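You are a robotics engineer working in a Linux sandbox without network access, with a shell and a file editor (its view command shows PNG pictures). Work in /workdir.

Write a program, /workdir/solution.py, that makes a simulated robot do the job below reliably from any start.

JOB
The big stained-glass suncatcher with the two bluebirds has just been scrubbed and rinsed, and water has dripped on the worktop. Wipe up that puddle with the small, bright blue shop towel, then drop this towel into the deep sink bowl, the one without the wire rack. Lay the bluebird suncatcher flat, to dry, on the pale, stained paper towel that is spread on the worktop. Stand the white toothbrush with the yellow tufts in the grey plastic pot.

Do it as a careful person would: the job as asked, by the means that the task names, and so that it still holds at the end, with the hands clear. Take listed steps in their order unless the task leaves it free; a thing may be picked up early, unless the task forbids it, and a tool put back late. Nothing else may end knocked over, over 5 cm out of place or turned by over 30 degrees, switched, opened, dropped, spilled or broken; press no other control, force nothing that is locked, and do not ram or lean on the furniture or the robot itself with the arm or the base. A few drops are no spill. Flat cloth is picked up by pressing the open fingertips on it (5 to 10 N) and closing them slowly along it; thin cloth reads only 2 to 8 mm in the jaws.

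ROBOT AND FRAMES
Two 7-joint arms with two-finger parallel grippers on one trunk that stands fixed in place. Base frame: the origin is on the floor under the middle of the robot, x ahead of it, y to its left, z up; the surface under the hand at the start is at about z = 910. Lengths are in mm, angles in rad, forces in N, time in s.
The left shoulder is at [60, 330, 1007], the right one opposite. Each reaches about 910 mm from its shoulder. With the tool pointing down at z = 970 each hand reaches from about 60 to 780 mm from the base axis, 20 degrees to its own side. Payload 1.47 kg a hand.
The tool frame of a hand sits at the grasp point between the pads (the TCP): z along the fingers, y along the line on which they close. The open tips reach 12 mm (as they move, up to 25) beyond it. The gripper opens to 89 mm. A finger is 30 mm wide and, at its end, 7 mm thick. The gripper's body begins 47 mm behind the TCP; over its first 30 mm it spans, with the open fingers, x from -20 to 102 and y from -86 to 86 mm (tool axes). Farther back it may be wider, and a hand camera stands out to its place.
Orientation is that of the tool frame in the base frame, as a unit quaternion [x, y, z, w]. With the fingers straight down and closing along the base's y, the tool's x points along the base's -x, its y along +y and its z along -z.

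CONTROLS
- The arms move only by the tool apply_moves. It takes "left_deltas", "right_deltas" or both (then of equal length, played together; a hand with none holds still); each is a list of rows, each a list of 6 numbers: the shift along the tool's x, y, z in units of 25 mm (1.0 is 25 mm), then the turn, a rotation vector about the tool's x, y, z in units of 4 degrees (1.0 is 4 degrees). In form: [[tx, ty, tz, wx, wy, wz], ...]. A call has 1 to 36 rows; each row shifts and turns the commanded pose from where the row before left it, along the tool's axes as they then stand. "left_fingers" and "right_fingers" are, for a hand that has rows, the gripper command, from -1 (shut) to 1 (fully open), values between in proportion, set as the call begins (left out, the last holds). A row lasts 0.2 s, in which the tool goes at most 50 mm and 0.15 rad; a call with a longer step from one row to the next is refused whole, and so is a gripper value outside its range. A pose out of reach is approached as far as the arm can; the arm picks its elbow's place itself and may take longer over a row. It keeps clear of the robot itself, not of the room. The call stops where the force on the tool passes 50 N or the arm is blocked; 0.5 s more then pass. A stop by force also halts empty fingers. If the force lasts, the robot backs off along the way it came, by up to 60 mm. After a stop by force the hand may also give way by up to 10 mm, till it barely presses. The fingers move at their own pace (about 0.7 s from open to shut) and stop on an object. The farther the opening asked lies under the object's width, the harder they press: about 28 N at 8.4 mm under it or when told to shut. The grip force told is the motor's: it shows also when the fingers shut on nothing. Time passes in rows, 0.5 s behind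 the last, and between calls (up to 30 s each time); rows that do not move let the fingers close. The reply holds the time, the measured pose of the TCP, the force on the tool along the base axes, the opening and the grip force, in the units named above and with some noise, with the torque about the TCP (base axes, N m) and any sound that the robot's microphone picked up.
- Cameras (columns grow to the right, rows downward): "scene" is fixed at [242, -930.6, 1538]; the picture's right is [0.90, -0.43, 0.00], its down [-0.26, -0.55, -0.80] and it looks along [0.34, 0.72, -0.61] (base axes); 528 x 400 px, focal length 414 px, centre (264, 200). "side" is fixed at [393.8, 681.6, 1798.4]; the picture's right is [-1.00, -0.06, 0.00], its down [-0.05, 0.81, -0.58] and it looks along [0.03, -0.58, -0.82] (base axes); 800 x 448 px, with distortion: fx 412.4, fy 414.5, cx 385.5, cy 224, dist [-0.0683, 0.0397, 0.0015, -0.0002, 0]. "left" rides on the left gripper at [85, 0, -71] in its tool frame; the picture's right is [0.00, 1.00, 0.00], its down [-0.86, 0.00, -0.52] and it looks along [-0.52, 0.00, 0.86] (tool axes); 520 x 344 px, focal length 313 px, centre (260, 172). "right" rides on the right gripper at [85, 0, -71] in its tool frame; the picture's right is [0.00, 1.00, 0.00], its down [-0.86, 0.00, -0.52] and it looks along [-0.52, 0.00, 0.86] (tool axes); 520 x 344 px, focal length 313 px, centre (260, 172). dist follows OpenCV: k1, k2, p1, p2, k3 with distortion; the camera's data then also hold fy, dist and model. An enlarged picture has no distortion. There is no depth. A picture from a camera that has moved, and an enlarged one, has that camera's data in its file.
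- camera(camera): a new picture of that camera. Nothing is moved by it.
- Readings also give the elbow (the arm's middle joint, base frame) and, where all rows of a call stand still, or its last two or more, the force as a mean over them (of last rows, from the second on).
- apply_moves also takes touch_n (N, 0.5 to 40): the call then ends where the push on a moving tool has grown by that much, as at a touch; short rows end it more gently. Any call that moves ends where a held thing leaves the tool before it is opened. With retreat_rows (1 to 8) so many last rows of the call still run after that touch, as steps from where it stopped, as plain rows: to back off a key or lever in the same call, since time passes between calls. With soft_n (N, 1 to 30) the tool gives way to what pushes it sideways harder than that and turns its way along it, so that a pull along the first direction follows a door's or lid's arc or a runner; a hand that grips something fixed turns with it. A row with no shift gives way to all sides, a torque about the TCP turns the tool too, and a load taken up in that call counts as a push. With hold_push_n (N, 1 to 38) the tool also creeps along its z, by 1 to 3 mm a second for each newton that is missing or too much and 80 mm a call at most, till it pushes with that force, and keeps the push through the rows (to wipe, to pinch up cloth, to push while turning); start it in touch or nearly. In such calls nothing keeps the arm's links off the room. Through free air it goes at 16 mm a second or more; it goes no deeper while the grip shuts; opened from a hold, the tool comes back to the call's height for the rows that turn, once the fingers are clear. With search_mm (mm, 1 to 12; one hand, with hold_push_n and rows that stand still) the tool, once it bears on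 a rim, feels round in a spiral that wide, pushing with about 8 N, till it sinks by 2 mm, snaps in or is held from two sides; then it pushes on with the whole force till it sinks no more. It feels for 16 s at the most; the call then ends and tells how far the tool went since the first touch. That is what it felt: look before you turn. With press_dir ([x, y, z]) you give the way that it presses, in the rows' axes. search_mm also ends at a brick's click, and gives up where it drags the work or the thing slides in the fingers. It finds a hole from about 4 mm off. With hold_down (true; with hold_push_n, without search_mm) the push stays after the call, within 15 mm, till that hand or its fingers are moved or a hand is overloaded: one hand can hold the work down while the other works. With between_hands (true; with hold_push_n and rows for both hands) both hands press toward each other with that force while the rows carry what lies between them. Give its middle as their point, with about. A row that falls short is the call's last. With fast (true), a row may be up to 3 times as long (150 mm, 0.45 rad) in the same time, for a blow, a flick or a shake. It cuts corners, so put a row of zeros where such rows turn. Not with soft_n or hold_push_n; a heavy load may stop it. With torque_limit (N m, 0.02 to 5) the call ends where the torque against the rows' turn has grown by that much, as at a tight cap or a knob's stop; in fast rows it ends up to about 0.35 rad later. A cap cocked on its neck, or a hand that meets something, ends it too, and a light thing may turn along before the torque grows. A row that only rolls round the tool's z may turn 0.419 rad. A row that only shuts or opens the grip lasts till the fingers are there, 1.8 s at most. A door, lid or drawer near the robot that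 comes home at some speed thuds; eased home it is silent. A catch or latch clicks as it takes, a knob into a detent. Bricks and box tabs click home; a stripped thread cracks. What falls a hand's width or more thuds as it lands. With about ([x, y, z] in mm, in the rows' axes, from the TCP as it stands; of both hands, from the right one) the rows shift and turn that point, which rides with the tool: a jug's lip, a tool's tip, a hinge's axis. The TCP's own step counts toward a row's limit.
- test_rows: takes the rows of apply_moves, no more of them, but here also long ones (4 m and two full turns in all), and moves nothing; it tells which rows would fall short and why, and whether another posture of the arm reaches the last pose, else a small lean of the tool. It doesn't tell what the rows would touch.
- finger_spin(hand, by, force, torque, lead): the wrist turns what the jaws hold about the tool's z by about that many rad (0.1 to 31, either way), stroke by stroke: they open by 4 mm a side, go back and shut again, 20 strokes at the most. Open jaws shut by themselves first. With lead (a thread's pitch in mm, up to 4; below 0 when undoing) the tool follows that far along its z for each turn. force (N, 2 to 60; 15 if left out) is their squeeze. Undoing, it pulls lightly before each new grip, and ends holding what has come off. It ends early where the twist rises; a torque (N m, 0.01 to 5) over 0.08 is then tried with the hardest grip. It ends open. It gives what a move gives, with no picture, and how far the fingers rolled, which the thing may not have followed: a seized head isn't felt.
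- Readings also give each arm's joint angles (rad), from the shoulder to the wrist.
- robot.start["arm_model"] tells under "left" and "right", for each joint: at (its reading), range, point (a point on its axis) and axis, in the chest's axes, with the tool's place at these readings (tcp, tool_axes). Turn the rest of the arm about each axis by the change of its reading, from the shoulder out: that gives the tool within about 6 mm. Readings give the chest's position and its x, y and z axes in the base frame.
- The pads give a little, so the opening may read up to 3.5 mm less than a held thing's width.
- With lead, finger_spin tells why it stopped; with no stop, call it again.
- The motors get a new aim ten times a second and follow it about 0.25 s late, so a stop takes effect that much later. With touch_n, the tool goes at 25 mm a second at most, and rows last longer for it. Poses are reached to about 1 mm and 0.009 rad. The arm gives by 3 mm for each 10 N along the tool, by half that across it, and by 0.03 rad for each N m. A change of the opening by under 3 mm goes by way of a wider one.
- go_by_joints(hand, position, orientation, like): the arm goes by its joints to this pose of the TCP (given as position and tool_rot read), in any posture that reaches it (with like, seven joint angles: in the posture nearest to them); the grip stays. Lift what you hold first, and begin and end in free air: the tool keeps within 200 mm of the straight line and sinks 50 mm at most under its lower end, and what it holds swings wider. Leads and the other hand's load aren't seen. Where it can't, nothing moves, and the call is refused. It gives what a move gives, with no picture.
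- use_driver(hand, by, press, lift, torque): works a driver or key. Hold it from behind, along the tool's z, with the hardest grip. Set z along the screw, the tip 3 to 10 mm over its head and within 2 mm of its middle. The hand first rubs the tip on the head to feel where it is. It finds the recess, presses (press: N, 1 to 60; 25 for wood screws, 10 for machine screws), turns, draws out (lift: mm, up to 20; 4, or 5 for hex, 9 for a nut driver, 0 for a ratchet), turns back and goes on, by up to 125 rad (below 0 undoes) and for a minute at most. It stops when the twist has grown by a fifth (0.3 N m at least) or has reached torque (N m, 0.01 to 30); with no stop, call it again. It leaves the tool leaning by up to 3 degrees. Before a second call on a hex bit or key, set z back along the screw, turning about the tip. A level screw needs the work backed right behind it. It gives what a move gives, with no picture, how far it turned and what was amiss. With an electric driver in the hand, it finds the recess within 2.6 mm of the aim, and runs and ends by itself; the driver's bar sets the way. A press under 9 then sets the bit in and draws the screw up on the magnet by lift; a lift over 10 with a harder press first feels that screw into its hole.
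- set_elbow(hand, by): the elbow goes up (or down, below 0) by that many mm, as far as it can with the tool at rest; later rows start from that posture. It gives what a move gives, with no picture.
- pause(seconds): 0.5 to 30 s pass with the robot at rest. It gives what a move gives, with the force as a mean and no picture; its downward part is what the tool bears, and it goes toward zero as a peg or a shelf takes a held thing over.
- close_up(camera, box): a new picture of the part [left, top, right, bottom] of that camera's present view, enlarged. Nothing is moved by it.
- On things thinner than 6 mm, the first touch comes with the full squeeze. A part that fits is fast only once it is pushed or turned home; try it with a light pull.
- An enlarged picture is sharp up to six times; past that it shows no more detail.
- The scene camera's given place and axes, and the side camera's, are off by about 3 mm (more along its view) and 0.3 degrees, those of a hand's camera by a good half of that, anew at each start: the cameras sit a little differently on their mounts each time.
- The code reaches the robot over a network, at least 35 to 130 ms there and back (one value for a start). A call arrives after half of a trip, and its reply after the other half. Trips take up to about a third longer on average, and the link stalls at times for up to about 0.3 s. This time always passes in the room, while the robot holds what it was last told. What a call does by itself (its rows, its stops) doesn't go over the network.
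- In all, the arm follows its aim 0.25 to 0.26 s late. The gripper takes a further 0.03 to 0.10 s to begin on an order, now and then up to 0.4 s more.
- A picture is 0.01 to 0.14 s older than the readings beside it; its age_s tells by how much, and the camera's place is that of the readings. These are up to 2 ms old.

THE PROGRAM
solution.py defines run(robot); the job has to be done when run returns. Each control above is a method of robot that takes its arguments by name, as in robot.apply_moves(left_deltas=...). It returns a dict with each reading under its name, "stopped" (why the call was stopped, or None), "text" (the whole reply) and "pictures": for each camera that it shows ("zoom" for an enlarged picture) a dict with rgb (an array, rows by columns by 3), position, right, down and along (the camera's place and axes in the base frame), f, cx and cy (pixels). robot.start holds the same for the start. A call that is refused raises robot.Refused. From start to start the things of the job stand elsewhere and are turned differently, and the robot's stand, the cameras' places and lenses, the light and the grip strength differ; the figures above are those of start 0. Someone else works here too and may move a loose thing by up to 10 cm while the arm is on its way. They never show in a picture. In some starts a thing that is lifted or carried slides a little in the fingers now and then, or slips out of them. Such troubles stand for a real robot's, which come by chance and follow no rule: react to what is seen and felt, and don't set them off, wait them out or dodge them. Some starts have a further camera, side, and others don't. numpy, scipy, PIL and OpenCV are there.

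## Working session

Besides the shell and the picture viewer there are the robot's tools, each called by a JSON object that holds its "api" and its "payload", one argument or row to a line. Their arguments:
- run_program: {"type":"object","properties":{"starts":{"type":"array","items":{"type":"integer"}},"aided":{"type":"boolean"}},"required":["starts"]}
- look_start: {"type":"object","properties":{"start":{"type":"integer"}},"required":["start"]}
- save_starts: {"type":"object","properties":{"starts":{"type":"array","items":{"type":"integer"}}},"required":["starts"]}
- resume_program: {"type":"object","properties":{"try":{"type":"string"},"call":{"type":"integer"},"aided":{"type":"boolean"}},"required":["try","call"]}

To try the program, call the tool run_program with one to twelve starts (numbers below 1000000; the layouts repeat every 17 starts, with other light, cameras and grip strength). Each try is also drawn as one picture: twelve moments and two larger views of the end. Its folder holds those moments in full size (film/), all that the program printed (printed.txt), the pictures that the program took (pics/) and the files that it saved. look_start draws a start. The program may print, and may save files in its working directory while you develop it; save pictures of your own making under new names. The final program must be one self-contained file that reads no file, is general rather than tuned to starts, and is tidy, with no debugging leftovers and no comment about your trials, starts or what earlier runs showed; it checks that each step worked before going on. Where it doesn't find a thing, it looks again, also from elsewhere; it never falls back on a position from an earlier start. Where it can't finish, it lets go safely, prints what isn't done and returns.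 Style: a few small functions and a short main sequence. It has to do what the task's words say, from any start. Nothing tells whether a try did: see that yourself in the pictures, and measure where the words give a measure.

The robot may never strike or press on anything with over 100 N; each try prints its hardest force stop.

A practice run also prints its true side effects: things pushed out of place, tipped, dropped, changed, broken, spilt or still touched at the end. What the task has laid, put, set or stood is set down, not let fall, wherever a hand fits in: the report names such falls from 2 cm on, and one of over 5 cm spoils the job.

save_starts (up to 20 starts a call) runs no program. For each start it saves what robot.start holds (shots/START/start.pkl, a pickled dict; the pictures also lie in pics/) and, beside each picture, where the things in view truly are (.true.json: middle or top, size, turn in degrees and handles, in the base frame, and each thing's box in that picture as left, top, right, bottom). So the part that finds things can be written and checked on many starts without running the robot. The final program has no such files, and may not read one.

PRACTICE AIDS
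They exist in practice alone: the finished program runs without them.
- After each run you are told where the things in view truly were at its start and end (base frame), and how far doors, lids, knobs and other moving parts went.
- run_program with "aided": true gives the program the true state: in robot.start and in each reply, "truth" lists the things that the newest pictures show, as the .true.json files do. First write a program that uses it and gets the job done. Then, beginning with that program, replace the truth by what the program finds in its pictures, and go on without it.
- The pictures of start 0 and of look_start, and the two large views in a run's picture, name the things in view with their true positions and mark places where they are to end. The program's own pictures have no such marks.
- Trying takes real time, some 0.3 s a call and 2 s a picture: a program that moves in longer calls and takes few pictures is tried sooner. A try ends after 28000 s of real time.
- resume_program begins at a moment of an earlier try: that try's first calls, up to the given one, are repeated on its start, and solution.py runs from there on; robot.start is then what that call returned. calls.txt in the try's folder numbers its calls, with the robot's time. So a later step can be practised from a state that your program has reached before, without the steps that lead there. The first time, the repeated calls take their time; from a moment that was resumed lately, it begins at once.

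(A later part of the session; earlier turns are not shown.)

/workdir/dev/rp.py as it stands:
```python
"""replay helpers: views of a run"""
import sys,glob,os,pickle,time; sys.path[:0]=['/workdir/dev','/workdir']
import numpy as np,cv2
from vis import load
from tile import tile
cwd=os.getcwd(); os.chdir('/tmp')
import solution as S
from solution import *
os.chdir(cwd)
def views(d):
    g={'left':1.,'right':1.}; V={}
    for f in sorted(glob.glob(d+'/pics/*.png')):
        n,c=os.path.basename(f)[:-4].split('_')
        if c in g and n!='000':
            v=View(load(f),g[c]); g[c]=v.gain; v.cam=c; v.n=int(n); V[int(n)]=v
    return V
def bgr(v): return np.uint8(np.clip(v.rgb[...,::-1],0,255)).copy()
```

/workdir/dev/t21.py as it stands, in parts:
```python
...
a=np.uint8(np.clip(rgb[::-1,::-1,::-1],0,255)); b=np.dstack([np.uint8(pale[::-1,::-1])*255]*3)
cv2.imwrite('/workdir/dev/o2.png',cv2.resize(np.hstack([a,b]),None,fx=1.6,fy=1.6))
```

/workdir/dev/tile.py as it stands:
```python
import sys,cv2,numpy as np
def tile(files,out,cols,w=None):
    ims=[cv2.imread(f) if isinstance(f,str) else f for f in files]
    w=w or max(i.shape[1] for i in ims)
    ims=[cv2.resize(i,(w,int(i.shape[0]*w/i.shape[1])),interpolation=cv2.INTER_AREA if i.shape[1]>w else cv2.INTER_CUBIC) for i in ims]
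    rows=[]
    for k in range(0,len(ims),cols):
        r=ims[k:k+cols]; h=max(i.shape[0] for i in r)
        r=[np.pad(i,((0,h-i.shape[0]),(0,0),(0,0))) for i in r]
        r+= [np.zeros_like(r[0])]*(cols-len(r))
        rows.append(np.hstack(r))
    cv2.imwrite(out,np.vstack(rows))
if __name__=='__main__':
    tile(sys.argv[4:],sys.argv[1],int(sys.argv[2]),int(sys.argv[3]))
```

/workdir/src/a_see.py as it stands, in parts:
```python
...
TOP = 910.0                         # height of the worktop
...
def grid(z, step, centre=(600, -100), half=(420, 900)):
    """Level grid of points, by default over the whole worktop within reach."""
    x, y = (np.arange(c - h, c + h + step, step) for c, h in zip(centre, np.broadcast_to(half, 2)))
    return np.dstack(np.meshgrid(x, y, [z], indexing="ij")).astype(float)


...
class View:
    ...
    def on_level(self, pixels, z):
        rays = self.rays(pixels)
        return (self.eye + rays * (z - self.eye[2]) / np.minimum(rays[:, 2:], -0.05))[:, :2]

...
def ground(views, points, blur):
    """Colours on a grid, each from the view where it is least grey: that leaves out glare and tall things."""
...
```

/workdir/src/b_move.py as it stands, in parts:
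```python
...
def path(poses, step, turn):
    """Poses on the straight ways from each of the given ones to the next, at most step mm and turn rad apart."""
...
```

{"api": "run_program", "payload": {
  "starts": [209,212,213,214,216,200,202]
}}

```text
start 209: the program ran to its end; ended at 375 s after 222 calls; force stops 0; side effects: none; picture: runs/019_start209/film.png
truly, at the start (base frame, mm): shop towel middle [861.0, -64.0, 919.0], its own corners [[791.0, 14.0, 916.0], [796.0, -148.0, 922.0], [934.0, -127.0, 937.0], [931.0, 10.0, 925.0]], 82% lying open; deep sink bowl top [525.0, -410.0, 692.0], turned -90.0 degrees; bluebird suncatcher middle [663.0, -282.0, 923.0], turned -88.0 degrees; stained paper towel middle [635.0, 45.0, 911.0], its own corners [[493.0, 155.0, 910.0], [499.0, -72.0, 911.0], [777.0, -65.0, 912.0], [771.0, 162.0, 911.0]], 100% lying open; yellow tufted toothbrush middle [346.0, 140.0, 916.0], turned -91.0 degrees; brush pot top [488.0, 219.0, 914.0], turned 34.0 degrees; brush pot middle [488.0, 219.0, 960.0], turned 34.0 degrees; towel unit drawer middle [464.0, 30.0, 788.0], slid to 0.0 (shut 0.0, open 475.0)
truly, at the end (base frame, mm): shop towel middle [385.0, -401.0, 705.0], its own corners [[334.0, -385.0, 697.0], [344.0, -440.0, 715.0], [391.0, -462.0, 725.0], [401.0, -355.0, 694.0]], 26% lying open; deep sink bowl top [525.0, -410.0, 692.0], turned -90.0 degrees; bluebird suncatcher middle [638.0, 56.0, 913.0], turned 16.0 degrees; stained paper towel middle [635.0, 45.0, 910.0], its own corners [[493.0, 156.0, 911.0], [498.0, -72.0, 910.0], [777.0, -65.0, 911.0], [771.0, 163.0, 910.0]], 100% lying open; yellow tufted toothbrush middle [505.0, 212.0, 982.0], turned 77.0 degrees; brush pot top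 [488.0, 219.0, 914.0], turned 34.0 degrees; mixer tap spout middle [702.0, -475.0, 1188.0], turned to 0.0 degrees (shut 0.0, open 60.0); heart suncatcher middle [543.0, 470.0, 912.0], turned -82.0 degrees; brush pot middle [488.0, 219.0, 960.0], turned 34.0 degrees; leaf suncatcher middle [569.0, 584.0, 912.0], turned -96.0 degrees
truly, parts that move: towel unit drawer slides from 0 (shut) to 475 (open) mm: 0 at the start, 0 to 0 on the way, 0 at the end; mixer tap spout turns from 0 (shut) to 60 (open) degrees: 0 at the start, 0 to 0 on the way, 0 at the end; tap lever turns from 0 (shut) to 40 (open) degrees: 0 at the start, 0 to 0 on the way, 0 at the end; supply unit drawer slides from 0 (shut) to 475 (open) mm: 0 at the start, 0 to 0 on the way, 0 at the end
Done: wipe up the puddle
Done: drop the towel into the sink
Done: lay the suncatcher on the paper towel
Done: stand the toothbrush in the pot

start 212: the program ran to its end; ended at 356 s after 222 calls; force stops 0; side effects: none; picture: runs/019_start212/film.png
truly, at the start (base frame, mm): shop towel middle [861.0, -64.0, 919.0], its own corners [[791.0, 14.0, 916.0], [796.0, -148.0, 922.0], [934.0, -127.0, 937.0], [931.0, 10.0, 925.0]], 82% lying open; deep sink bowl top [525.0, -410.0, 692.0], turned -90.0 degrees; bluebird suncatcher middle [663.0, -282.0, 923.0], turned -88.0 degrees; stained paper towel middle [635.0, 45.0, 911.0], its own corners [[493.0, 155.0, 910.0], [499.0, -72.0, 911.0], [777.0, -65.0, 912.0], [771.0, 162.0, 911.0]], 100% lying open; yellow tufted toothbrush middle [346.0, 140.0, 916.0], turned -91.0 degrees; brush pot top [403.0, 348.0, 914.0], turned -150.0 degrees; brush pot middle [403.0, 348.0, 960.0], turned -150.0 degrees; towel unit drawer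 middle [464.0, 30.0, 788.0], slid to 0.0 (shut 0.0, open 475.0)
truly, at the end (base frame, mm): shop towel middle [380.0, -372.0, 703.0], its own corners [[340.0, -338.0, 712.0], [340.0, -414.0, 703.0], [402.0, -386.0, 693.0], [418.0, -359.0, 700.0]], 24% lying open; deep sink bowl top [525.0, -410.0, 692.0], turned -90.0 degrees; bluebird suncatcher middle [638.0, 55.0, 913.0], turned -14.0 degrees; stained paper towel middle [634.0, 45.0, 910.0], its own corners [[491.0, 155.0, 910.0], [498.0, -72.0, 911.0], [776.0, -65.0, 910.0], [770.0, 163.0, 911.0]], 100% lying open; yellow tufted toothbrush middle [422.0, 346.0, 982.0], turned 100.0 degrees; brush pot top [403.0, 348.0, 914.0], turned -150.0 degrees; brush pot middle [403.0, 348.0, 960.0], turned -150.0 degrees; mixer tap spout middle [702.0, -475.0, 1188.0], turned to 0.0 degrees (shut 0.0, open 60.0); heart suncatcher middle [543.0, 470.0, 912.0], turned -82.0 degrees; leaf suncatcher middle [569.0, 584.0, 912.0], turned -96.0 degrees
truly, parts that move: towel unit drawer slides from 0 (shut) to 475 (open) mm: 0 at the start, 0 to 0 on the way, 0 at the end; mixer tap spout turns from 0 (shut) to 60 (open) degrees: 0 at the start, 0 to 0 on the way, 0 at the end; tap lever turns from 0 (shut) to 40 (open) degrees: 0 at the start, 0 to 0 on the way, 0 at the end; supply unit drawer slides from 0 (shut) to 475 (open) mm: 0 at the start, 0 to 0 on the way, 0 at the end; left sink unit door turns from 0 (shut) to 108 (open) degrees: 0 at the start, 0 to 0 on the way, 0 at the end
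Done: wipe up the puddle
Done: drop the towel into the sink
Done: lay the suncatcher on the paper towel
Done: stand the toothbrush in the pot

start 213: the program ran to its end; ended at 404 s after 262 calls; force stops 0; side effects: none; picture: runs/019_start213/film.png
truly, at the start (base frame, mm): shop towel middle [861.0, -114.0, 919.0], its own corners [[791.0, -36.0, 916.0], [796.0, -198.0, 922.0], [934.0, -177.0, 937.0], [931.0, -40.0, 925.0]], 82% lying open; deep sink bowl top [525.0, -460.0, 692.0], turned -90.0 degrees; bluebird suncatcher middle [663.0, -332.0, 923.0], turned -88.0 degrees; stained paper towel middle [635.0, -5.0, 911.0], its own corners [[493.0, 105.0, 910.0], [499.0, -122.0, 911.0], [777.0, -115.0, 912.0], [771.0, 112.0, 911.0]], 100% lying open; yellow tufted toothbrush middle [346.0, 90.0, 916.0], turned -91.0 degrees; brush pot top [732.0, 288.0, 914.0], turned -49.0 degrees; towel unit drawer middle [464.0, -20.0, 788.0], slid to 0.0 (shut 0.0, open 475.0); heart suncatcher middle [543.0, 420.0, 912.0], turned -82.0 degrees
truly, at the end (base frame, mm): shop towel middle [376.0, -442.0, 700.0], its own corners [[352.0, -410.0, 694.0], [324.0, -479.0, 727.0], [438.0, -501.0, 693.0], [388.0, -415.0, 694.0]], 36% lying open; deep sink bowl top [525.0, -460.0, 692.0], turned -90.0 degrees; bluebird suncatcher middle [638.0, 5.0, 913.0], turned -14.0 degrees; stained paper towel middle [636.0, -4.0, 910.0], its own corners [[492.0, 105.0, 910.0], [501.0, -123.0, 910.0], [780.0, -112.0, 911.0], [771.0, 116.0, 911.0]], 100% lying open; yellow tufted toothbrush middle [750.0, 282.0, 982.0], turned 69.0 degrees; brush pot top [732.0, 288.0, 914.0], turned -49.0 degrees; mixer tap spout middle [702.0, -525.0, 1188.0], turned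 to 0.0 degrees (shut 0.0, open 60.0); heart suncatcher middle [543.0, 420.0, 912.0], turned -82.0 degrees; leaf suncatcher middle [569.0, 534.0, 912.0], turned -96.0 degrees
truly, parts that move: towel unit drawer slides from 0 (shut) to 475 (open) mm: 0 at the start, 0 to 0 on the way, 0 at the end; mixer tap spout turns from 0 (shut) to 60 (open) degrees: 0 at the start, 0 to 0 on the way, 0 at the end; tap lever turns from 0 (shut) to 40 (open) degrees: 0 at the start, 0 to 0 on the way, 0 at the end; supply unit drawer slides from 0 (shut) to 475 (open) mm: 0 at the start, 0 to 0 on the way, 0 at the end
lay_suncatcher: the thing slipped out of the fingers
Done: wipe up the puddle
Done: drop the towel into the sink
Done: lay the suncatcher on the paper towel
Done: stand the toothbrush in the pot

start 214: the program ran to its end; ended at 361 s after 221 calls; force stops 0; side effects: none; picture: runs/019_start214/film.png
truly, at the start (base frame, mm): shop towel middle [861.0, -114.0, 919.0], its own corners [[791.0, -36.0, 916.0], [796.0, -198.0, 922.0], [934.0, -177.0, 937.0], [931.0, -40.0, 925.0]], 82% lying open; deep sink bowl top [525.0, -460.0, 692.0], turned -90.0 degrees; bluebird suncatcher middle [663.0, -332.0, 923.0], turned -88.0 degrees; stained paper towel middle [635.0, -5.0, 911.0], its own corners [[493.0, 105.0, 910.0], [499.0, -122.0, 911.0], [777.0, -115.0, 912.0], [771.0, 112.0, 911.0]], 100% lying open; yellow tufted toothbrush middle [346.0, 90.0, 916.0], turned -91.0 degrees; brush pot top [734.0, 301.0, 914.0], turned 0.0 degrees
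truly, at the end (base frame, mm): shop towel middle [387.0, -447.0, 703.0], its own corners [[356.0, -414.0, 693.0], [322.0, -452.0, 712.0], [404.0, -524.0, 701.0], [399.0, -428.0, 693.0]], 28% lying open; deep sink bowl top [525.0, -460.0, 692.0], turned -90.0 degrees; bluebird suncatcher middle [639.0, 4.0, 913.0], turned -14.0 degrees; stained paper towel middle [635.0, -5.0, 910.0], its own corners [[493.0, 105.0, 910.0], [499.0, -123.0, 911.0], [778.0, -116.0, 910.0], [771.0, 112.0, 910.0]], 100% lying open; yellow tufted toothbrush middle [752.0, 295.0, 982.0], turned 59.0 degrees; brush pot top [734.0, 301.0, 914.0], turned 0.0 degrees; mixer tap spout middle [702.0, -525.0, 1188.0], turned to 0.0 degrees (shut 0.0, open 60.0); heart suncatcher middle [543.0, 420.0, 912.0], turned -82.0 degrees; leaf suncatcher middle [569.0, 534.0, 912.0], turned -96.0 degrees
truly, parts that move: mixer tap spout turns from 0 (shut) to 60 (open) degrees: 0 at the start, 0 to 0 on the way, 0 at the end; tap lever turns from 0 (shut) to 40 (open) degrees: 0 at the start, 0 to 0 on the way, 0 at the end; towel unit drawer slides from 0 (shut) to 475 (open) mm: 0 at the start, 0 to 0 on the way, 0 at the end
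Done: wipe up the puddle
Done: drop the towel into the sink
Done: lay the suncatcher on the paper towel
Done: stand the toothbrush in the pot

start 216: the program ran to its end; ended at 427 s after 274 calls; force stops 0; side effects: none; picture: runs/019_start216/film.png
truly, at the start (base frame, mm): shop towel middle [861.0, -64.0, 919.0], its own corners [[791.0, 14.0, 916.0], [796.0, -148.0, 922.0], [934.0, -127.0, 937.0], [931.0, 10.0, 925.0]], 82% lying open; deep sink bowl top [525.0, -410.0, 692.0], turned -90.0 degrees; bluebird suncatcher middle [663.0, -282.0, 923.0], turned -88.0 degrees; stained paper towel middle [635.0, 45.0, 911.0], its own corners [[493.0, 155.0, 910.0], [499.0, -72.0, 911.0], [777.0, -65.0, 912.0], [771.0, 162.0, 911.0]], 100% lying open; yellow tufted toothbrush middle [346.0, 140.0, 916.0], turned -91.0 degrees; brush pot top [657.0, 264.0, 914.0], turned -76.0 degrees; brush pot middle [657.0, 264.0, 960.0], turned -76.0 degrees; towel unit drawer middle [464.0, 30.0, 788.0], slid to 0.0 (shut 0.0, open 475.0)
truly, at the end (base frame, mm): shop towel middle [363.0, -398.0, 705.0], its own corners [[374.0, -367.0, 695.0], [321.0, -403.0, 749.0], [360.0, -477.0, 693.0], [386.0, -391.0, 695.0]], 30% lying open; deep sink bowl top [525.0, -410.0, 692.0], turned -90.0 degrees; bluebird suncatcher middle [636.0, 54.0, 913.0], turned 16.0 degrees; stained paper towel middle [638.0, 45.0, 910.0], its own corners [[494.0, 154.0, 911.0], [503.0, -74.0, 910.0], [782.0, -63.0, 912.0], [772.0, 165.0, 910.0]], 100% lying open; yellow tufted toothbrush middle [675.0, 260.0, 982.0], turned 72.0 degrees; brush pot top [657.0, 264.0, 914.0], turned -76.0 degrees; mixer tap spout middle [702.0, -475.0, 1188.0], turned to 0.0 degrees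 (shut 0.0, open 60.0); heart suncatcher middle [543.0, 470.0, 912.0], turned -82.0 degrees; leaf suncatcher middle [569.0, 584.0, 912.0], turned -96.0 degrees
truly, parts that move: towel unit drawer slides from 0 (shut) to 475 (open) mm: 0 at the start, 0 to 0 on the way, 0 at the end; mixer tap spout turns from 0 (shut) to 60 (open) degrees: 0 at the start, 0 to 0 on the way, 0 at the end; tap lever turns from 0 (shut) to 40 (open) degrees: 0 at the start, 0 to 0 on the way, 0 at the end; supply unit drawer slides from 0 (shut) to 475 (open) mm: 0 at the start, 0 to 0 on the way, 0 at the end; left sink unit door turns from 0 (shut) to 108 (open) degrees: 0 at the start, 0 to 0 on the way, 0 at the end
stand_brush: the fingers shut to 0.2 mm
Done: wipe up the puddle
Done: drop the towel into the sink
Done: lay the suncatcher on the paper towel
Done: stand the toothbrush in the pot

start 200: the program ran to its end; ended at 484 s after 315 calls; force stops 0; side effects: none; picture: runs/019_start200/film.png
truly, at the start (base frame, mm): shop towel middle [861.0, -114.0, 919.0], its own corners [[791.0, -36.0, 916.0], [796.0, -198.0, 922.0], [934.0, -177.0, 937.0], [931.0, -40.0, 925.0]], 82% lying open; deep sink bowl top [525.0, -460.0, 692.0], turned -90.0 degrees; bluebird suncatcher middle [663.0, -332.0, 923.0], turned -88.0 degrees; stained paper towel middle [635.0, -5.0, 911.0], its own corners [[493.0, 105.0, 910.0], [499.0, -122.0, 911.0], [777.0, -115.0, 912.0], [771.0, 112.0, 911.0]], 100% lying open; yellow tufted toothbrush middle [346.0, 90.0, 916.0], turned -91.0 degrees; brush pot top [570.0, 171.0, 914.0], turned 59.0 degrees; brush pot middle [570.0, 171.0, 960.0], turned 59.0 degrees
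truly, at the end (base frame, mm): shop towel middle [378.0, -451.0, 706.0], its own corners [[323.0, -420.0, 709.0], [336.0, -503.0, 706.0], [436.0, -501.0, 700.0], [384.0, -444.0, 694.0]], 30% lying open; deep sink bowl top [525.0, -460.0, 692.0], turned -90.0 degrees; bluebird suncatcher middle [640.0, 5.0, 913.0], turned 13.0 degrees; stained paper towel middle [639.0, -5.0, 910.0], its own corners [[495.0, 103.0, 911.0], [505.0, -124.0, 910.0], [783.0, -112.0, 911.0], [773.0, 115.0, 910.0]], 100% lying open; yellow tufted toothbrush middle [586.0, 161.0, 982.0], turned 57.0 degrees; brush pot top [570.0, 171.0, 914.0], turned 59.0 degrees; mixer tap spout middle [702.0, -525.0, 1188.0], turned to 0.0 degrees (shut 0.0, open 60.0); heart suncatcher middle [543.0, 420.0, 912.0], turned -82.0 degrees; leaf suncatcher middle [569.0, 534.0, 912.0], turned -96.0 degrees
truly, parts that move: mixer tap spout turns from 0 (shut) to 60 (open) degrees: 0 at the start, 0 to 0 on the way, 0 at the end; tap lever turns from 0 (shut) to 40 (open) degrees: 0 at the start, 0 to 0 on the way, 0 at the end; towel unit drawer slides from 0 (shut) to 475 (open) mm: 0 at the start, 0 to 0 on the way, 0 at the end
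lay_suncatcher: the thing slipped out of the fingers
stand_brush: the fingers shut to 0.0 mm
Done: wipe up the puddle
Done: drop the towel into the sink
Done: lay the suncatcher on the paper towel
Done: stand the toothbrush in the pot

start 202: the program ran to its end; ended at 369 s after 221 calls; force stops 0; side effects: none; picture: runs/019_start202/film.png
truly, at the start (base frame, mm): shop towel middle [861.0, 36.0, 919.0], its own corners [[791.0, 114.0, 916.0], [796.0, -48.0, 922.0], [934.0, -26.0, 937.0], [931.0, 110.0, 925.0]], 82% lying open; deep sink bowl top [525.0, -310.0, 692.0], turned -90.0 degrees; bluebird suncatcher middle [663.0, -182.0, 923.0], turned -88.0 degrees; stained paper towel middle [635.0, 145.0, 911.0], its own corners [[493.0, 255.0, 910.0], [499.0, 28.0, 911.0], [777.0, 35.0, 912.0], [771.0, 262.0, 911.0]], 100% lying open; yellow tufted toothbrush middle [346.0, 240.0, 916.0], turned -91.0 degrees; brush pot top [342.0, 411.0, 914.0], turned -39.0 degrees; brush pot middle [342.0, 411.0, 960.0], turned -39.0 degrees; towel unit drawer middle [464.0, 130.0, 788.0], slid to 0.0 (shut 0.0, open 475.0); mixer tap spout middle [702.0, -375.0, 1188.0], turned to 0.0 degrees (shut 0.0, open 60.0)
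truly, at the end (base frame, mm): shop towel middle [412.0, -264.0, 714.0], its own corners [[446.0, -210.0, 729.0], [376.0, -292.0, 730.0], [427.0, -283.0, 693.0], [429.0, -261.0, 713.0]], 16% lying open; deep sink bowl top [525.0, -310.0, 692.0], turned -90.0 degrees; bluebird suncatcher middle [637.0, 153.0, 913.0], turned -13.0 degrees; stained paper towel middle [637.0, 146.0, 910.0], its own corners [[494.0, 256.0, 911.0], [501.0, 28.0, 911.0], [779.0, 36.0, 911.0], [773.0, 264.0, 911.0]], 100% lying open; yellow tufted toothbrush middle [361.0, 411.0, 982.0], turned 85.0 degrees; brush pot top [342.0, 411.0, 914.0], turned -39.0 degrees; brush pot middle [342.0, 411.0, 960.0], turned -39.0 degrees; mixer tap spout middle [702.0, -375.0, 1188.0], turned to 0.0 degrees (shut 0.0, open 60.0); heart suncatcher middle [543.0, 570.0, 912.0], turned -82.0 degrees; bottle cap middle [486.0, -708.0, 939.0], turned -152.0 degrees
truly, parts that move: towel unit drawer slides from 0 (shut) to 475 (open) mm: 0 at the start, 0 to 0 on the way, 0 at the end; mixer tap spout turns from 0 (shut) to 60 (open) degrees: 0 at the start, 0 to 0 on the way, 0 at the end; tap lever turns from 0 (shut) to 40 (open) degrees: 0 at the start, 0 to 0 on the way, 0 at the end; supply unit drawer slides from 0 (shut) to 475 (open) mm: 0 at the start, 0 to 0 on the way, 0 at the end; left sink unit door turns from 0 (shut) to 108 (open) degrees: 0 at the start, 0 to 0 on the way, 0 at the end
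Done: wipe up the puddle
Done: drop the towel into the sink
Done: lay the suncatcher on the paper towel
Done: stand the toothbrush in the pot
```

```bash
cd /workdir; for r in 216 200 213; do echo == $r; grep -E "^(SCENE|CLOSE the (tooth|sun)|TROUBLE|HANG|WATER)" runs/019_start$r/log.txt | sed -E 's/np.float64//g; s/array//g; s/ +/ /g; s/paper.*//' | cut -c1-150; done; cat > dev/dry.py <<'E'
"""before/after close views of the puddle place: dry.py RUNDIR..."""
import sys,re; sys.path.insert(0,'/workdir/dev')
from rp import *
cols=[]
for d in sys.argv[1:]:
    V=views(d); ns=sorted(V); groups=[]; i=0
    while i<len(ns)-2:
        g=[V[n] for n in ns[i:i+3]]
        if all(1205<v.eye[2]<1225 for v in g): groups.append(g); i+=3
        else: i+=1
    v=groups[0][2]; c=v.on_level(np.array([v.middle]),TOP)[0]
    col=[]
    for g in (groups[0],groups[-1]):
        rgb,_=ground(g,grid(TOP,1,c+(15,0),(85,62)),0.8); col.append(np.uint8(np.clip(rgb[::-1,::-1,::-1]*1.25,0,255)))
    im=np.vstack(col); cv2.putText(im,d.split('start')[-1]+f' ({len(groups)})',(2,12),0,0.42,(255,255,255),1); cols.append(np.pad(im,((0,0),(0,3),(0,0))))
cv2.imwrite('/workdir/dev/o2.png',cv2.resize(np.hstack(cols),None,fx=1.15,fy=1.15))
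E
python3 dev/dry.py runs/018_start208 runs/018_start210 runs/019_start*
```

```text
== 216
SCENE pot [ 656. 264. 1010.] brush (([350.78, 58.35, 910. ]), (90.0)) sun (([ 595.66, -287.23, 922.93]), (361.9)) 
WATER (([328.79, -35.2 ]), ([394.79, 32.8 ]), 3272) Lying(point=([351.67, 60.4 , 910. ]), heading=(91.0))
WATER None Lying(point=([351.65, 60.52, 910. ]), heading=(91.0))
SCENE pot [ 656. 264. 1010.] brush (([351.13, 57.96, 910. ]), (90.0)) sun (([ 596.31, -287. , 920.89]), (2.1)) 
CLOSE the suncatcher Lying(point=([ 594.45, -285.37, 922.74]), heading=(2.158951854364574))
HANG [ 4.89 -2.09] [0.0, 0.27, -0.02]
SCENE pot [ 656. 264. 1010.] brush (([350.81, 57.96, 910. ]), (90.0)) sun (([652.96, -13.75, 919.72]), (106.2)) 
CLOSE the toothbrush Lying(point=([348.52, 59.85, 910. ]), heading=(90.0))
TROUBLE the fingers shut to 0.2 mm
SCENE pot [ 656. 264. 1010.] brush (([401.6 , 26.74, 910. ]), (97.0)) sun (([652.43, -13.88, 919.96]), (106.5)) 
CLOSE the toothbrush Lying(point=([398.15, 27.24, 910. ]), heading=(96.0))
SCENE pot [ 656. 264. 1010.] brush (([816.17, 283.24, 910. ]), (184.0)) sun (([653.49, -14.8 , 917.21]), (106.0)) 
== 200
SCENE pot [ 570. 170. 1010.] brush (([350.77, 8.23, 910. ]), (90.0)) sun (([ 594.28, -336.94, 924.35]), (1.6)) 
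WATER (([322.92, -88.42]), ([392.92, -18.42]), 4048) Lying(point=([350.71, 12.28, 910. ]), heading=(90.0))
WATER None Lying(point=([350.25, 8.94, 910. ]), heading=(90.0))
SCENE pot [ 570. 170. 1010.] brush (([350.16, 9.09, 910. ]), (90.0)) sun (([ 595.47, -337.01, 921.92]), (1.6)) 
CLOSE the suncatcher Lying(point=([ 593.75, -334.5 , 925.22]), heading=(1.73267388483535))
HANG [-4.49 2.9 ] [-0.02, 0.23, 0.0]
TROUBLE the thing slipped out of the fingers
SCENE pot [ 570. 170. 1010.] brush (([351.31, 9.71, 910. ]), (90.0)) sun (([ 600.46, -294.66, 924.29]), (359.8)) 
CLOSE the suncatcher Lying(point=([ 599.12, -292.65, 925.5 ]), heading=(-0.3386924888744005))
HANG [-13.23 0.4 ] [0.0, 0.19, 0.04]
SCENE pot [ 570. 170. 1010.] brush (([350.09, 8.94, 910. ]), (90.0)) sun (([651.22, -63.85, 922.89]), (102.6)) 
CLOSE the toothbrush Lying(point=([350.2 , 8.48, 910. ]), heading=(90.0))
TROUBLE the fingers shut to 0.0 mm
SCENE pot [ 570. 170. 1010.] brush (([408.57, 23.19, 910. ]), (97.0)) sun (([652.95, -63.62, 920.07]), (102.8)) 
CLOSE the toothbrush Lying(point=([406.74, 23.76, 910. ]), heading=(96.0))
SCENE pot [ 570. 170. 1010.] brush (([697.88, 163.72, 910. ]), (172.0)) sun (([652.61, -63.8 , 920.22]), (102.6)) 
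== 213
SCENE pot [ 730. 286. 1010.] brush (([349.47, 9.17, 910. ]), (90.0)) sun (([ 593.26, -336.55, 922.13]), (1.9)) 
WATER (([324.4 , -89.39]), ([392.4 , -19.39]), 3908) Lying(point=([350.43, 9.5 , 910. ]), heading=(90.0))
WATER None Lying(point=([350.06, 9.06, 910. ]), heading=(90.0))
SCENE pot [ 730. 286. 1010.] brush (([348.75, 9.45, 910. ]), (90.0)) sun (([ 593.9 , -336.64, 919.88]), (1.7)) 
CLOSE the suncatcher Lying(point=([ 594.89, -332.29, 923.66]), heading=(2.063855797866765))
TROUBLE the thing slipped out of the fingers
SCENE pot [ 730. 288. 1010.] brush (([349.78, 9.38, 910. ]), (90.0)) sun (([ 594.76, -337.61, 921.68]), (1.2)) 
CLOSE the suncatcher Lying(point=([ 596.22, -333.22, 923.12]), heading=(1.427520443840649))
HANG [-11.47 -3.77] [0.01, 0.2, 0.05]
SCENE pot [ 730. 288. 1010.] brush (([349.18, 8.67, 910. ]), (90.0)) sun (([619.93, -62.72, 911.65]), (75.5)) 
CLOSE the toothbrush Lying(point=([349.34, 8.35, 910. ]), heading=(90.0))
SCENE pot [ 730. 288. 1010.] brush (([903.62, 328.19, 910. ]), (191.0)) sun (([620.04, -62.5 , 911.04]), (75.4)) 
```

View /workdir/dev/o2.png

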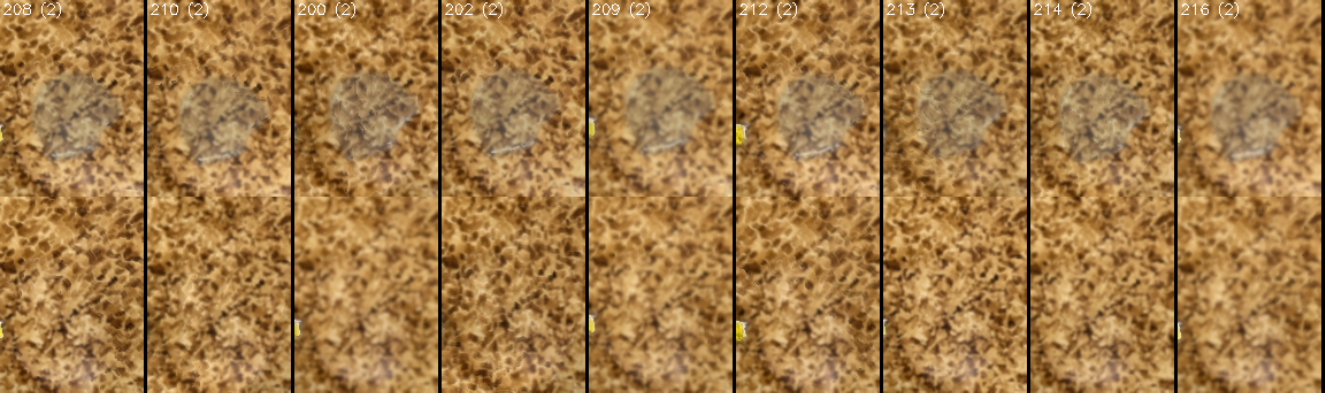

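```bash
cd /workdir && cat src/a_see.py
```

```text
"""Wipe up the puddle, drop the towel in the sink, lay the suncatcher on the paper, stand the brush in the pot.

Lengths are in mm, headings and tilts in degrees, places in the robot's base frame.
"""
from collections import namedtuple
from itertools import combinations, islice, product

import cv2
import numpy as np
from scipy import ndimage
from scipy.spatial.transform import Rotation

TOP = 910.0                         # height of the worktop
SINK_RIM = TOP + 10
POT_RIM, POT_RADIUS = TOP + 100, 36.5
BRUSH_LENGTH = 159.0
GRANITE = np.array([140.0, 105.0, 60.0])    # every picture is balanced so that the worktop has this colour
UP = np.array([0.0, 0.0, 1.0])

# The suncatcher seen from the middle of its branch: first towards the heart, then along the branch.
HEART, BELLY, BODY = (57.0, 0.0), (8.7, 61.0), (60.0, 0.0)
HALF_OUTLINE = np.array([(-12, 0), (-20, 48), (-36, 85), (-66, 140), (-30, 145), (22, 110), (68, 158), (90, 179),
                         (134, 198), (120, 125), (200, 112), (140, 78), (98, 60), (72, 0)])
OUTLINE = np.vstack([HALF_OUTLINE, HALF_OUTLINE[-2:0:-1] * (1, -1)])
GLASS_WEIGHT = 4.3                  # N
BRUSH_OUTLINE = np.array([(0, -12), (BRUSH_LENGTH, -6), (BRUSH_LENGTH, 6), (0, 12)])    # seen from the head's end

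Blob = namedtuple("Blob", "outline centre area whole")
Lying = namedtuple("Lying", "point heading")     # a point of a thing and the way that it lies
Pose = namedtuple("Pose", "point axes")          # of the tool


class Trouble(Exception):
    """A step did not go as it should."""


# ---------------------------------------------------------------- geometry

def norm(vector):
    return np.linalg.norm(vector, axis=-1)


def towards(heading):
    return np.array([np.cos(np.radians(heading)), np.sin(np.radians(heading)), 0.0])


def heading_of(vector):
    return np.degrees(np.arctan2(vector[1], vector[0]))


def at(point, z):
    return np.array([point[0], point[1], z], float)


def laid(points, origin, heading):
    """Where points of a flat thing come to lie with its origin and heading given."""
    return np.asarray(points) @ [towards(heading)[:2], towards(heading + 90)[:2]] + origin[:2]


def grid(z, step, centre=(600, -100), half=(420, 900)):
    """Level grid of points, by default over the whole worktop within reach."""
    x, y = (np.arange(c - h, c + h + step, step) for c, h in zip(centre, np.broadcast_to(half, 2)))
    return np.dstack(np.meshgrid(x, y, [z], indexing="ij")).astype(float)


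def depth_in(outline, points):
    """How far each point lies inside the outline (below 0: outside)."""
    outline = np.float32(outline)
    return np.array([cv2.pointPolygonTest(outline, (float(p[0]), float(p[1])), True) for p in points])


def inside(outline, points):
    """Which points of a level grid lie inside the outline, if there is one."""
    mask = np.zeros(points.shape[:2], np.uint8)
    if outline is not None:
        cells = (outline - points[0, 0, :2]) / (points[1, 0, 0] - points[0, 0, 0])
        cv2.fillPoly(mask, [np.int32(np.round(cells[:, ::-1]))], 1)
    return mask > 0


def opened(mask, size):
    return cv2.morphologyEx(np.uint8(mask), cv2.MORPH_OPEN, np.ones((size, size))) > 0


def closed(mask, size):
    return cv2.morphologyEx(np.uint8(mask), cv2.MORPH_CLOSE, np.ones((size, size))) > 0


def patches(mask):
    """The connected parts of a mask, largest first."""
    labels, _ = ndimage.label(mask)
    sizes = np.bincount(labels.ravel())[1:]
    return [labels == k + 1 for k in np.argsort(-sizes)[:12]]


# ---------------------------------------------------------------- seeing

class View:
    """A hand camera's picture, balanced on the worktop's colour, with its geometry."""

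    FINGER = np.array([(88, 210), (136, 210), (153, 280), (142, 344), (8, 344)])

    def __init__(self, picture, gain=1.0):
        self.eye = np.array(picture["position"], float)
        self.axes = np.array([picture["right"], picture["down"], picture["along"]], float)
        self.focal, self.middle = picture["f"], np.array([picture["cx"], picture["cy"]]) - 0.5
        raw = np.ascontiguousarray(picture["rgb"], np.uint8)
        soft = cv2.blur(raw, (5, 5))
        granite = cv2.inRange(cv2.cvtColor(soft, cv2.COLOR_RGB2HSV), (9, 70, 70), (24, 195, 255)) > 0
        self.gain = GRANITE / np.median(soft[granite], 0) if granite.mean() > 0.12 else gain
        self.rgb = np.float32(raw * self.gain)
        self.hsv = cv2.cvtColor(cv2.GaussianBlur(self.rgb, (0, 0), 0.6), cv2.COLOR_RGB2HSV)
        self.clear = np.pad(np.ones(np.subtract(raw.shape[:2], 4), np.uint8), 2)
        cv2.fillPoly(self.clear, [self.FINGER, self.FINGER * (-1, 1) + (raw.shape[1], 0)], 0)

    def rays(self, pixels):
        return np.column_stack([(pixels - self.middle) / self.focal, np.ones(len(pixels))]) @ self.axes

    def on_level(self, pixels, z):
        rays = self.rays(pixels)
        return (self.eye + rays * (z - self.eye[2]) / np.minimum(rays[:, 2:], -0.05))[:, :2]

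    def sample(self, points):
        """The colours at a grid of points in space, and which of the points are in view."""
        local = (points - self.eye) @ self.axes.T
        pixels = self.middle + self.focal * local[..., :2] / np.maximum(local[..., 2:], 1e-3)
        pixels = np.float32(np.clip(pixels, -1e3, 1e4))
        return (cv2.remap(self.rgb, pixels, None, cv2.INTER_LINEAR),
                cv2.remap(self.clear, pixels, None, cv2.INTER_NEAREST) > 0)

    def coloured(self, hue, saturation, value):
        """Pixels within a range of hue that are at least so saturated and bright."""
        h, s, v = cv2.split(self.hsv)
        return ((h - hue[0]) % 360 < hue[1] - hue[0]) & (s > saturation) & (v > value)

    def blobs(self, mask, z, least, most):
        """The mask's parts as outlines on the level z, if their area there lies between least and most."""
        found = []
        for contour in cv2.findContours(np.uint8(mask), cv2.RETR_EXTERNAL, cv2.CHAIN_APPROX_NONE)[0]:
            pixels = contour[:, 0]
            outline = np.float32(self.on_level(pixels, z))
            moments = cv2.moments(outline)
            if least < moments["m00"] < most:
                centre = np.array([moments["m10"], moments["m01"]]) / moments["m00"]
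                found.append(Blob(outline, centre, moments["m00"], self.clear[pixels[:, 1], pixels[:, 0]].all()))
        return found


def ground(views, points, blur):
    """Colours on a grid, each from the view where it is least grey: that leaves out glare and tall things."""
    best = np.zeros(points.shape, np.float32)
    least = np.full(points.shape[:2], np.inf)
    for view in views:
        rgb, seen = view.sample(points)
        rgb, seen = cv2.GaussianBlur(rgb, (0, 0), blur), ndimage.minimum_filter(seen, 2 * int(blur) + 3)
        better = seen & (greyness(rgb) < least)
        best[better], least[better] = rgb[better], greyness(rgb)[better]
    return best, least < np.inf


def greyness(rgb):
    return (rgb[..., 2] + 8) / (rgb[..., 0] + 8)


def is_pale(rgb):
    return (greyness(rgb) > 0.82) & (greyness(rgb) < 1.6) & (rgb[..., 1] > 125)


def blue_cloth(view, z, value, least):
    return view.blobs(opened(closed(view.coloured((196, 213), 0.5, value), 3), 3), z, least, 32000)


def find_towel(views):
    """The largest patch of bright blue."""
    found = [blob for view in views for blob in blue_cloth(view, TOP + 8, 62, 1500)]
    return max(found, key=lambda blob: blob.area * (1.3 if blob.whole else 1), default=None)


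def find_paper(views, cover):
    """The corners of the large pale rectangle with stains on it. The outline cover may hide a part of it."""
    points = grid(TOP, 2)
    rgb, _ = ground(views, points, 1)
    hidden = inside(cover, points)
    pale = opened(closed(is_pale(rgb) & ~hidden, 5), 7)
    stained = rgb[..., 0] < cv2.medianBlur(np.uint8(np.clip(rgb[..., 0], 0, 255)), 9) - 12.0
    for patch in patches(pale | closed(pale | hidden, 5) & ndimage.maximum_filter(hidden, 5)):
        sheet = ndimage.minimum_filter(patch & pale, 7)
        if sheet.sum() * 4 > 8000 and stained[sheet].mean() > 0.0015:
            box = cv2.minAreaRect(np.float32(points[patch & pale][:, :2]))
            if 185 < min(box[1]) and max(box[1]) < 340:
                return cv2.boxPoints(box)
    return None


def find_suncatcher(views):
    """The middle of the branch's top side, from the red heart and the two teal bellies beside it."""
    found = []
    for view in views:
        z = SINK_RIM
        bellies = view.blobs(opened(view.coloured((168, 202), 0.35, 55), 2), z, 550, 1500)
        hearts = view.blobs(closed(view.coloured((-22, 8), 0.5, 50), 3), z, 250, 800)
        for (a, b), heart in product(combinations(bellies, 2), hearts):
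            middle, span = (a.centre + b.centre) / 2, b.centre - a.centre
            scale = norm(span) / (2 * BELLY[1])
            heading = heading_of(span) + 90
            heading += 180 * (towards(heading)[:2] @ (heart.centre - middle) < 0)
            origin = middle - scale * BELLY[0] * towards(heading)[:2]
            error = norm(laid(scale * np.array(HEART), origin, heading) - heart.centre)
            if abs(scale - 1) < 0.12 and error < 8 and a.whole and b.whole:
                point = view.eye + (at(origin, z) - view.eye) / scale
                found.append((norm(point - view.eye), Lying(point, heading)))
    return min(found, key=lambda pair: pair[0])[1] if found else None


def tufts(view, z):
    return view.blobs(closed(view.coloured((46, 68), 0.5, 110), 5), z, 40, 520)


def find_brush(views):
    """The head's end and the heading of the handle: a thin white line that starts at yellow tufts."""
    headings, along, across = np.arange(0, 360, 1.0), np.arange(24, 140, 3.0), np.arange(-26, 27, 1.0)
    best, brush = 0.45, None
    for view in views:
        for blob in tufts(view, TOP + 7):
            ways = np.array([[towards(h), towards(h + 90)] for h in headings])
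            points = (at(blob.centre, TOP + 7) + ways[:, None, None, 0] * along[:, None, None]
                      + ways[:, None, None, 1] * across[:, None])
            rgb, seen = view.sample(points.reshape(len(headings), -1, 3))
            white = rgb.min(-1).reshape(points.shape[:3])
            ridge = white[..., 10:-10] - np.maximum(white[..., :-20], white[..., 20:])
            ridge *= (white[..., 10:-10] > 130) & seen.reshape(white.shape)[..., 10:-10]
            score = ndimage.gaussian_filter(np.clip(ridge / 70, 0, 1).mean(1), (0.7, 1.5), mode=("wrap", "nearest"))
            i, j = np.unravel_index(score.argmax(), score.shape)
            if score[i, j] > best:
                best = score[i, j]
                brush = Lying(at(laid((-13, across[j + 10]), blob.centre, headings[i]), TOP), headings[i])
    return brush


def find_pot(views, points, allowed=True):
    """The middle of the pot's rim: a bright ring of its size, at its height, round a grey inside."""
    step = points[1, 0, 0] - points[0, 0, 0]
    offsets = grid(0, step, (0, 0), 40)[..., :2]
    radius = norm(offsets)
    ring = np.exp(-0.5 * ((radius - POT_RADIUS + 3) / 1.2) ** 2)
    disc = np.float32(radius < POT_RADIUS - 3)
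    total = np.zeros(points.shape[:2])
    for view in views:
        rgb, seen = view.sample(points)
        slope = np.dstack(np.gradient(cv2.GaussianBlur(rgb[..., 2], (0, 0), 1.3 / step), step))
        slope *= (seen / (norm(slope) + 1.5))[..., None]
        outward = sum(cv2.filter2D(slope[..., k], -1, ring * offsets[..., k] / (radius + 1e-6)) for k in (0, 1))
        grey = seen & (greyness(rgb) > 0.75) & (greyness(rgb) < 1.4) & (rgb[..., 1] < 160)
        greyed, shown = (cv2.filter2D(np.float32(m), -1, disc / disc.sum()) for m in (grey, seen))
        total += outward / ring.sum() * greyed ** 2 - 0.15 * shown
    total *= allowed
    best = np.unravel_index(total.argmax(), total.shape)
    return points[best] if total[best] > 0.15 else None


def find_water(points, rgb, allowed):
    """The points of the largest patch where the worktop looks greyer and no brighter, or none."""
    wet = (greyness(rgb) > 0.52) & (greyness(rgb) < 0.75) & (rgb[..., 0] > 100) & (rgb[..., 0] < 140)
    found = patches(opened(wet & allowed, 7))
    return points[found[0]][:, :2] if found else None


def find_bowl(views, sink):
    """The middle of the plainest stretch of the sink: a rack, a rim or a thing lying across shows many edges."""
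    points = grid(SINK_RIM, 2)
    edges = np.full(points.shape[:2], np.inf)
    for view in views:
        rgb, seen = view.sample(points)
        shade = np.sqrt(rgb.max(-1))
        detail = cv2.GaussianBlur(np.abs(shade - cv2.GaussianBlur(shade, (0, 0), 2)), (0, 0), 8)
        edges = np.where(ndimage.minimum_filter(seen, 13), np.minimum(edges, detail), edges)
    room = 2 * ndimage.distance_transform_edt(inside(sink, points) & (edges < 0.5))
    return points[room > room.max() - 10].mean(0) if room.max() > 55 else None


def towel_down_in(views, bowl):
    """Whether two of the views agree that the towel is at one place deep down in the bowl."""
    points = np.vstack([grid(z, 8, bowl[:2], (200, 130)) for z in SINK_RIM - np.arange(160, 230, 12)])
    votes = np.zeros(points.shape[:2], int)
    for view in views:
        shadows = view.eye + (points - view.eye) * (SINK_RIM - view.eye[2]) / (points[..., 2:] - view.eye[2])
        votes += sum(norm(shadows[..., :2] - blob.centre) < 14 for blob in blue_cloth(view, SINK_RIM, 50, 500)) > 0
    return votes.max() >= 2


def handle_in(views, pot):
    """Whether most of the views that show the pot's opening have a white streak in it."""
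    points = grid(POT_RIM, 1, pot[:2], 45)
    opening = norm(points - pot) < POT_RADIUS - 10
    streaks = [cv2.morphologyEx(rgb.min(-1), cv2.MORPH_TOPHAT, np.ones((15, 15)))[opening]
               for rgb, seen in (view.sample(points) for view in views) if seen[opening].all()]
    return bool(streaks) and np.median(np.percentile(streaks, 93, axis=1)) > 32


def find_sink(points, rgb, seen):
    """The corners of the large dark rectangle that is let into the worktop."""
    for patch in patches(opened((rgb.max(-1) < 60) & seen, 13)):
        low, high = points[patch].min(0), points[patch].max(0)
        if 400 < high[0] - low[0] < 700 and high[1] - low[1] > 250:
            return np.array([(low[0], low[1]), (low[0], high[1]), (high[0], high[1]), (high[0], low[1])])
    return None


class Scene:
    """What a round of pictures from high up shows. A thing that is not found is None."""

    def __init__(self, views):
        self.views, self.points = views, grid(TOP, 2)
        rgb, seen = ground(views, self.points, 2.5)
        red, green = rgb[..., 0], rgb[..., 1]
        self.bare = (red > 70) & (green > 0.6 * red) & (green < 0.9 * red) & (abs(greyness(rgb) - 0.48) < 0.2)
        self.pale = is_pale(rgb)
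        bare_around = ndimage.uniform_filter(np.float32(self.bare), 65, mode="constant")
        self.sink = find_sink(self.points, rgb, seen)
        self.pot = find_pot(views, grid(POT_RIM, 2), (bare_around > 0.35) & ~inside(self.sink, self.points))
        self.towel, self.brush, self.suncatcher = find_towel(views), find_brush(views), find_suncatcher(views)
        self.glass = self.suncatcher and laid(OUTLINE, *self.suncatcher)
        self.paper = find_paper(views, self.glass)
        self.puddle = self.water_in(self.points, rgb, (bare_around > 0.6) & (norm(self.points[..., :2]) < 850))

    def flat_things(self):
        """The outlines of what lies on the worktop or is let into it, but for the towel."""
        brush = self.brush and laid(BRUSH_OUTLINE, *self.brush)
        return [outline for outline in (self.sink, self.paper, self.glass, brush) if outline is not None]

    def room_at(self, points):
        """How far the nearest of these points is from the flat things."""
        return min((-depth_in(outline, points).max() for outline in self.flat_things()), default=np.inf)

    def bare_under(self, point, heading):
        """Whether open fingertips at this point would have only the worktop under the towel."""
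        tips = laid([(0, -40), (0, 0), (0, 40)], point, heading)
        return self.paper is not None and self.glass is not None and self.room_at(tips) > 15

    def water_in(self, points, rgb, allowed):
        """Water on a grid of the worktop's colours. The blurred edges of pale things look like it and are left out."""
        for outline in self.flat_things():
            allowed = allowed & ~ndimage.maximum_filter(inside(outline, points), 13)
        if self.pot is not None:
            allowed = allowed & (norm(points[..., :2] - self.pot[:2]) > POT_RADIUS + 20)
        return find_water(points, rgb, allowed)

    def tap(self):
        """The tap's post and its arch over the back of the sink, as upright cylinders (x, y, radius, bottom, top)."""
        if self.sink is None:
            return []
        front, side = self.sink[1]
        return [(front + x, side - 266, 35, TOP + (170 if x < 500 else 0), TOP + 390) for x in range(320, 540, 30)]

    def tall_things(self):
        return self.tap() + ([] if self.pot is None else [(*self.pot[:2], POT_RADIUS, TOP, POT_RIM)])
```

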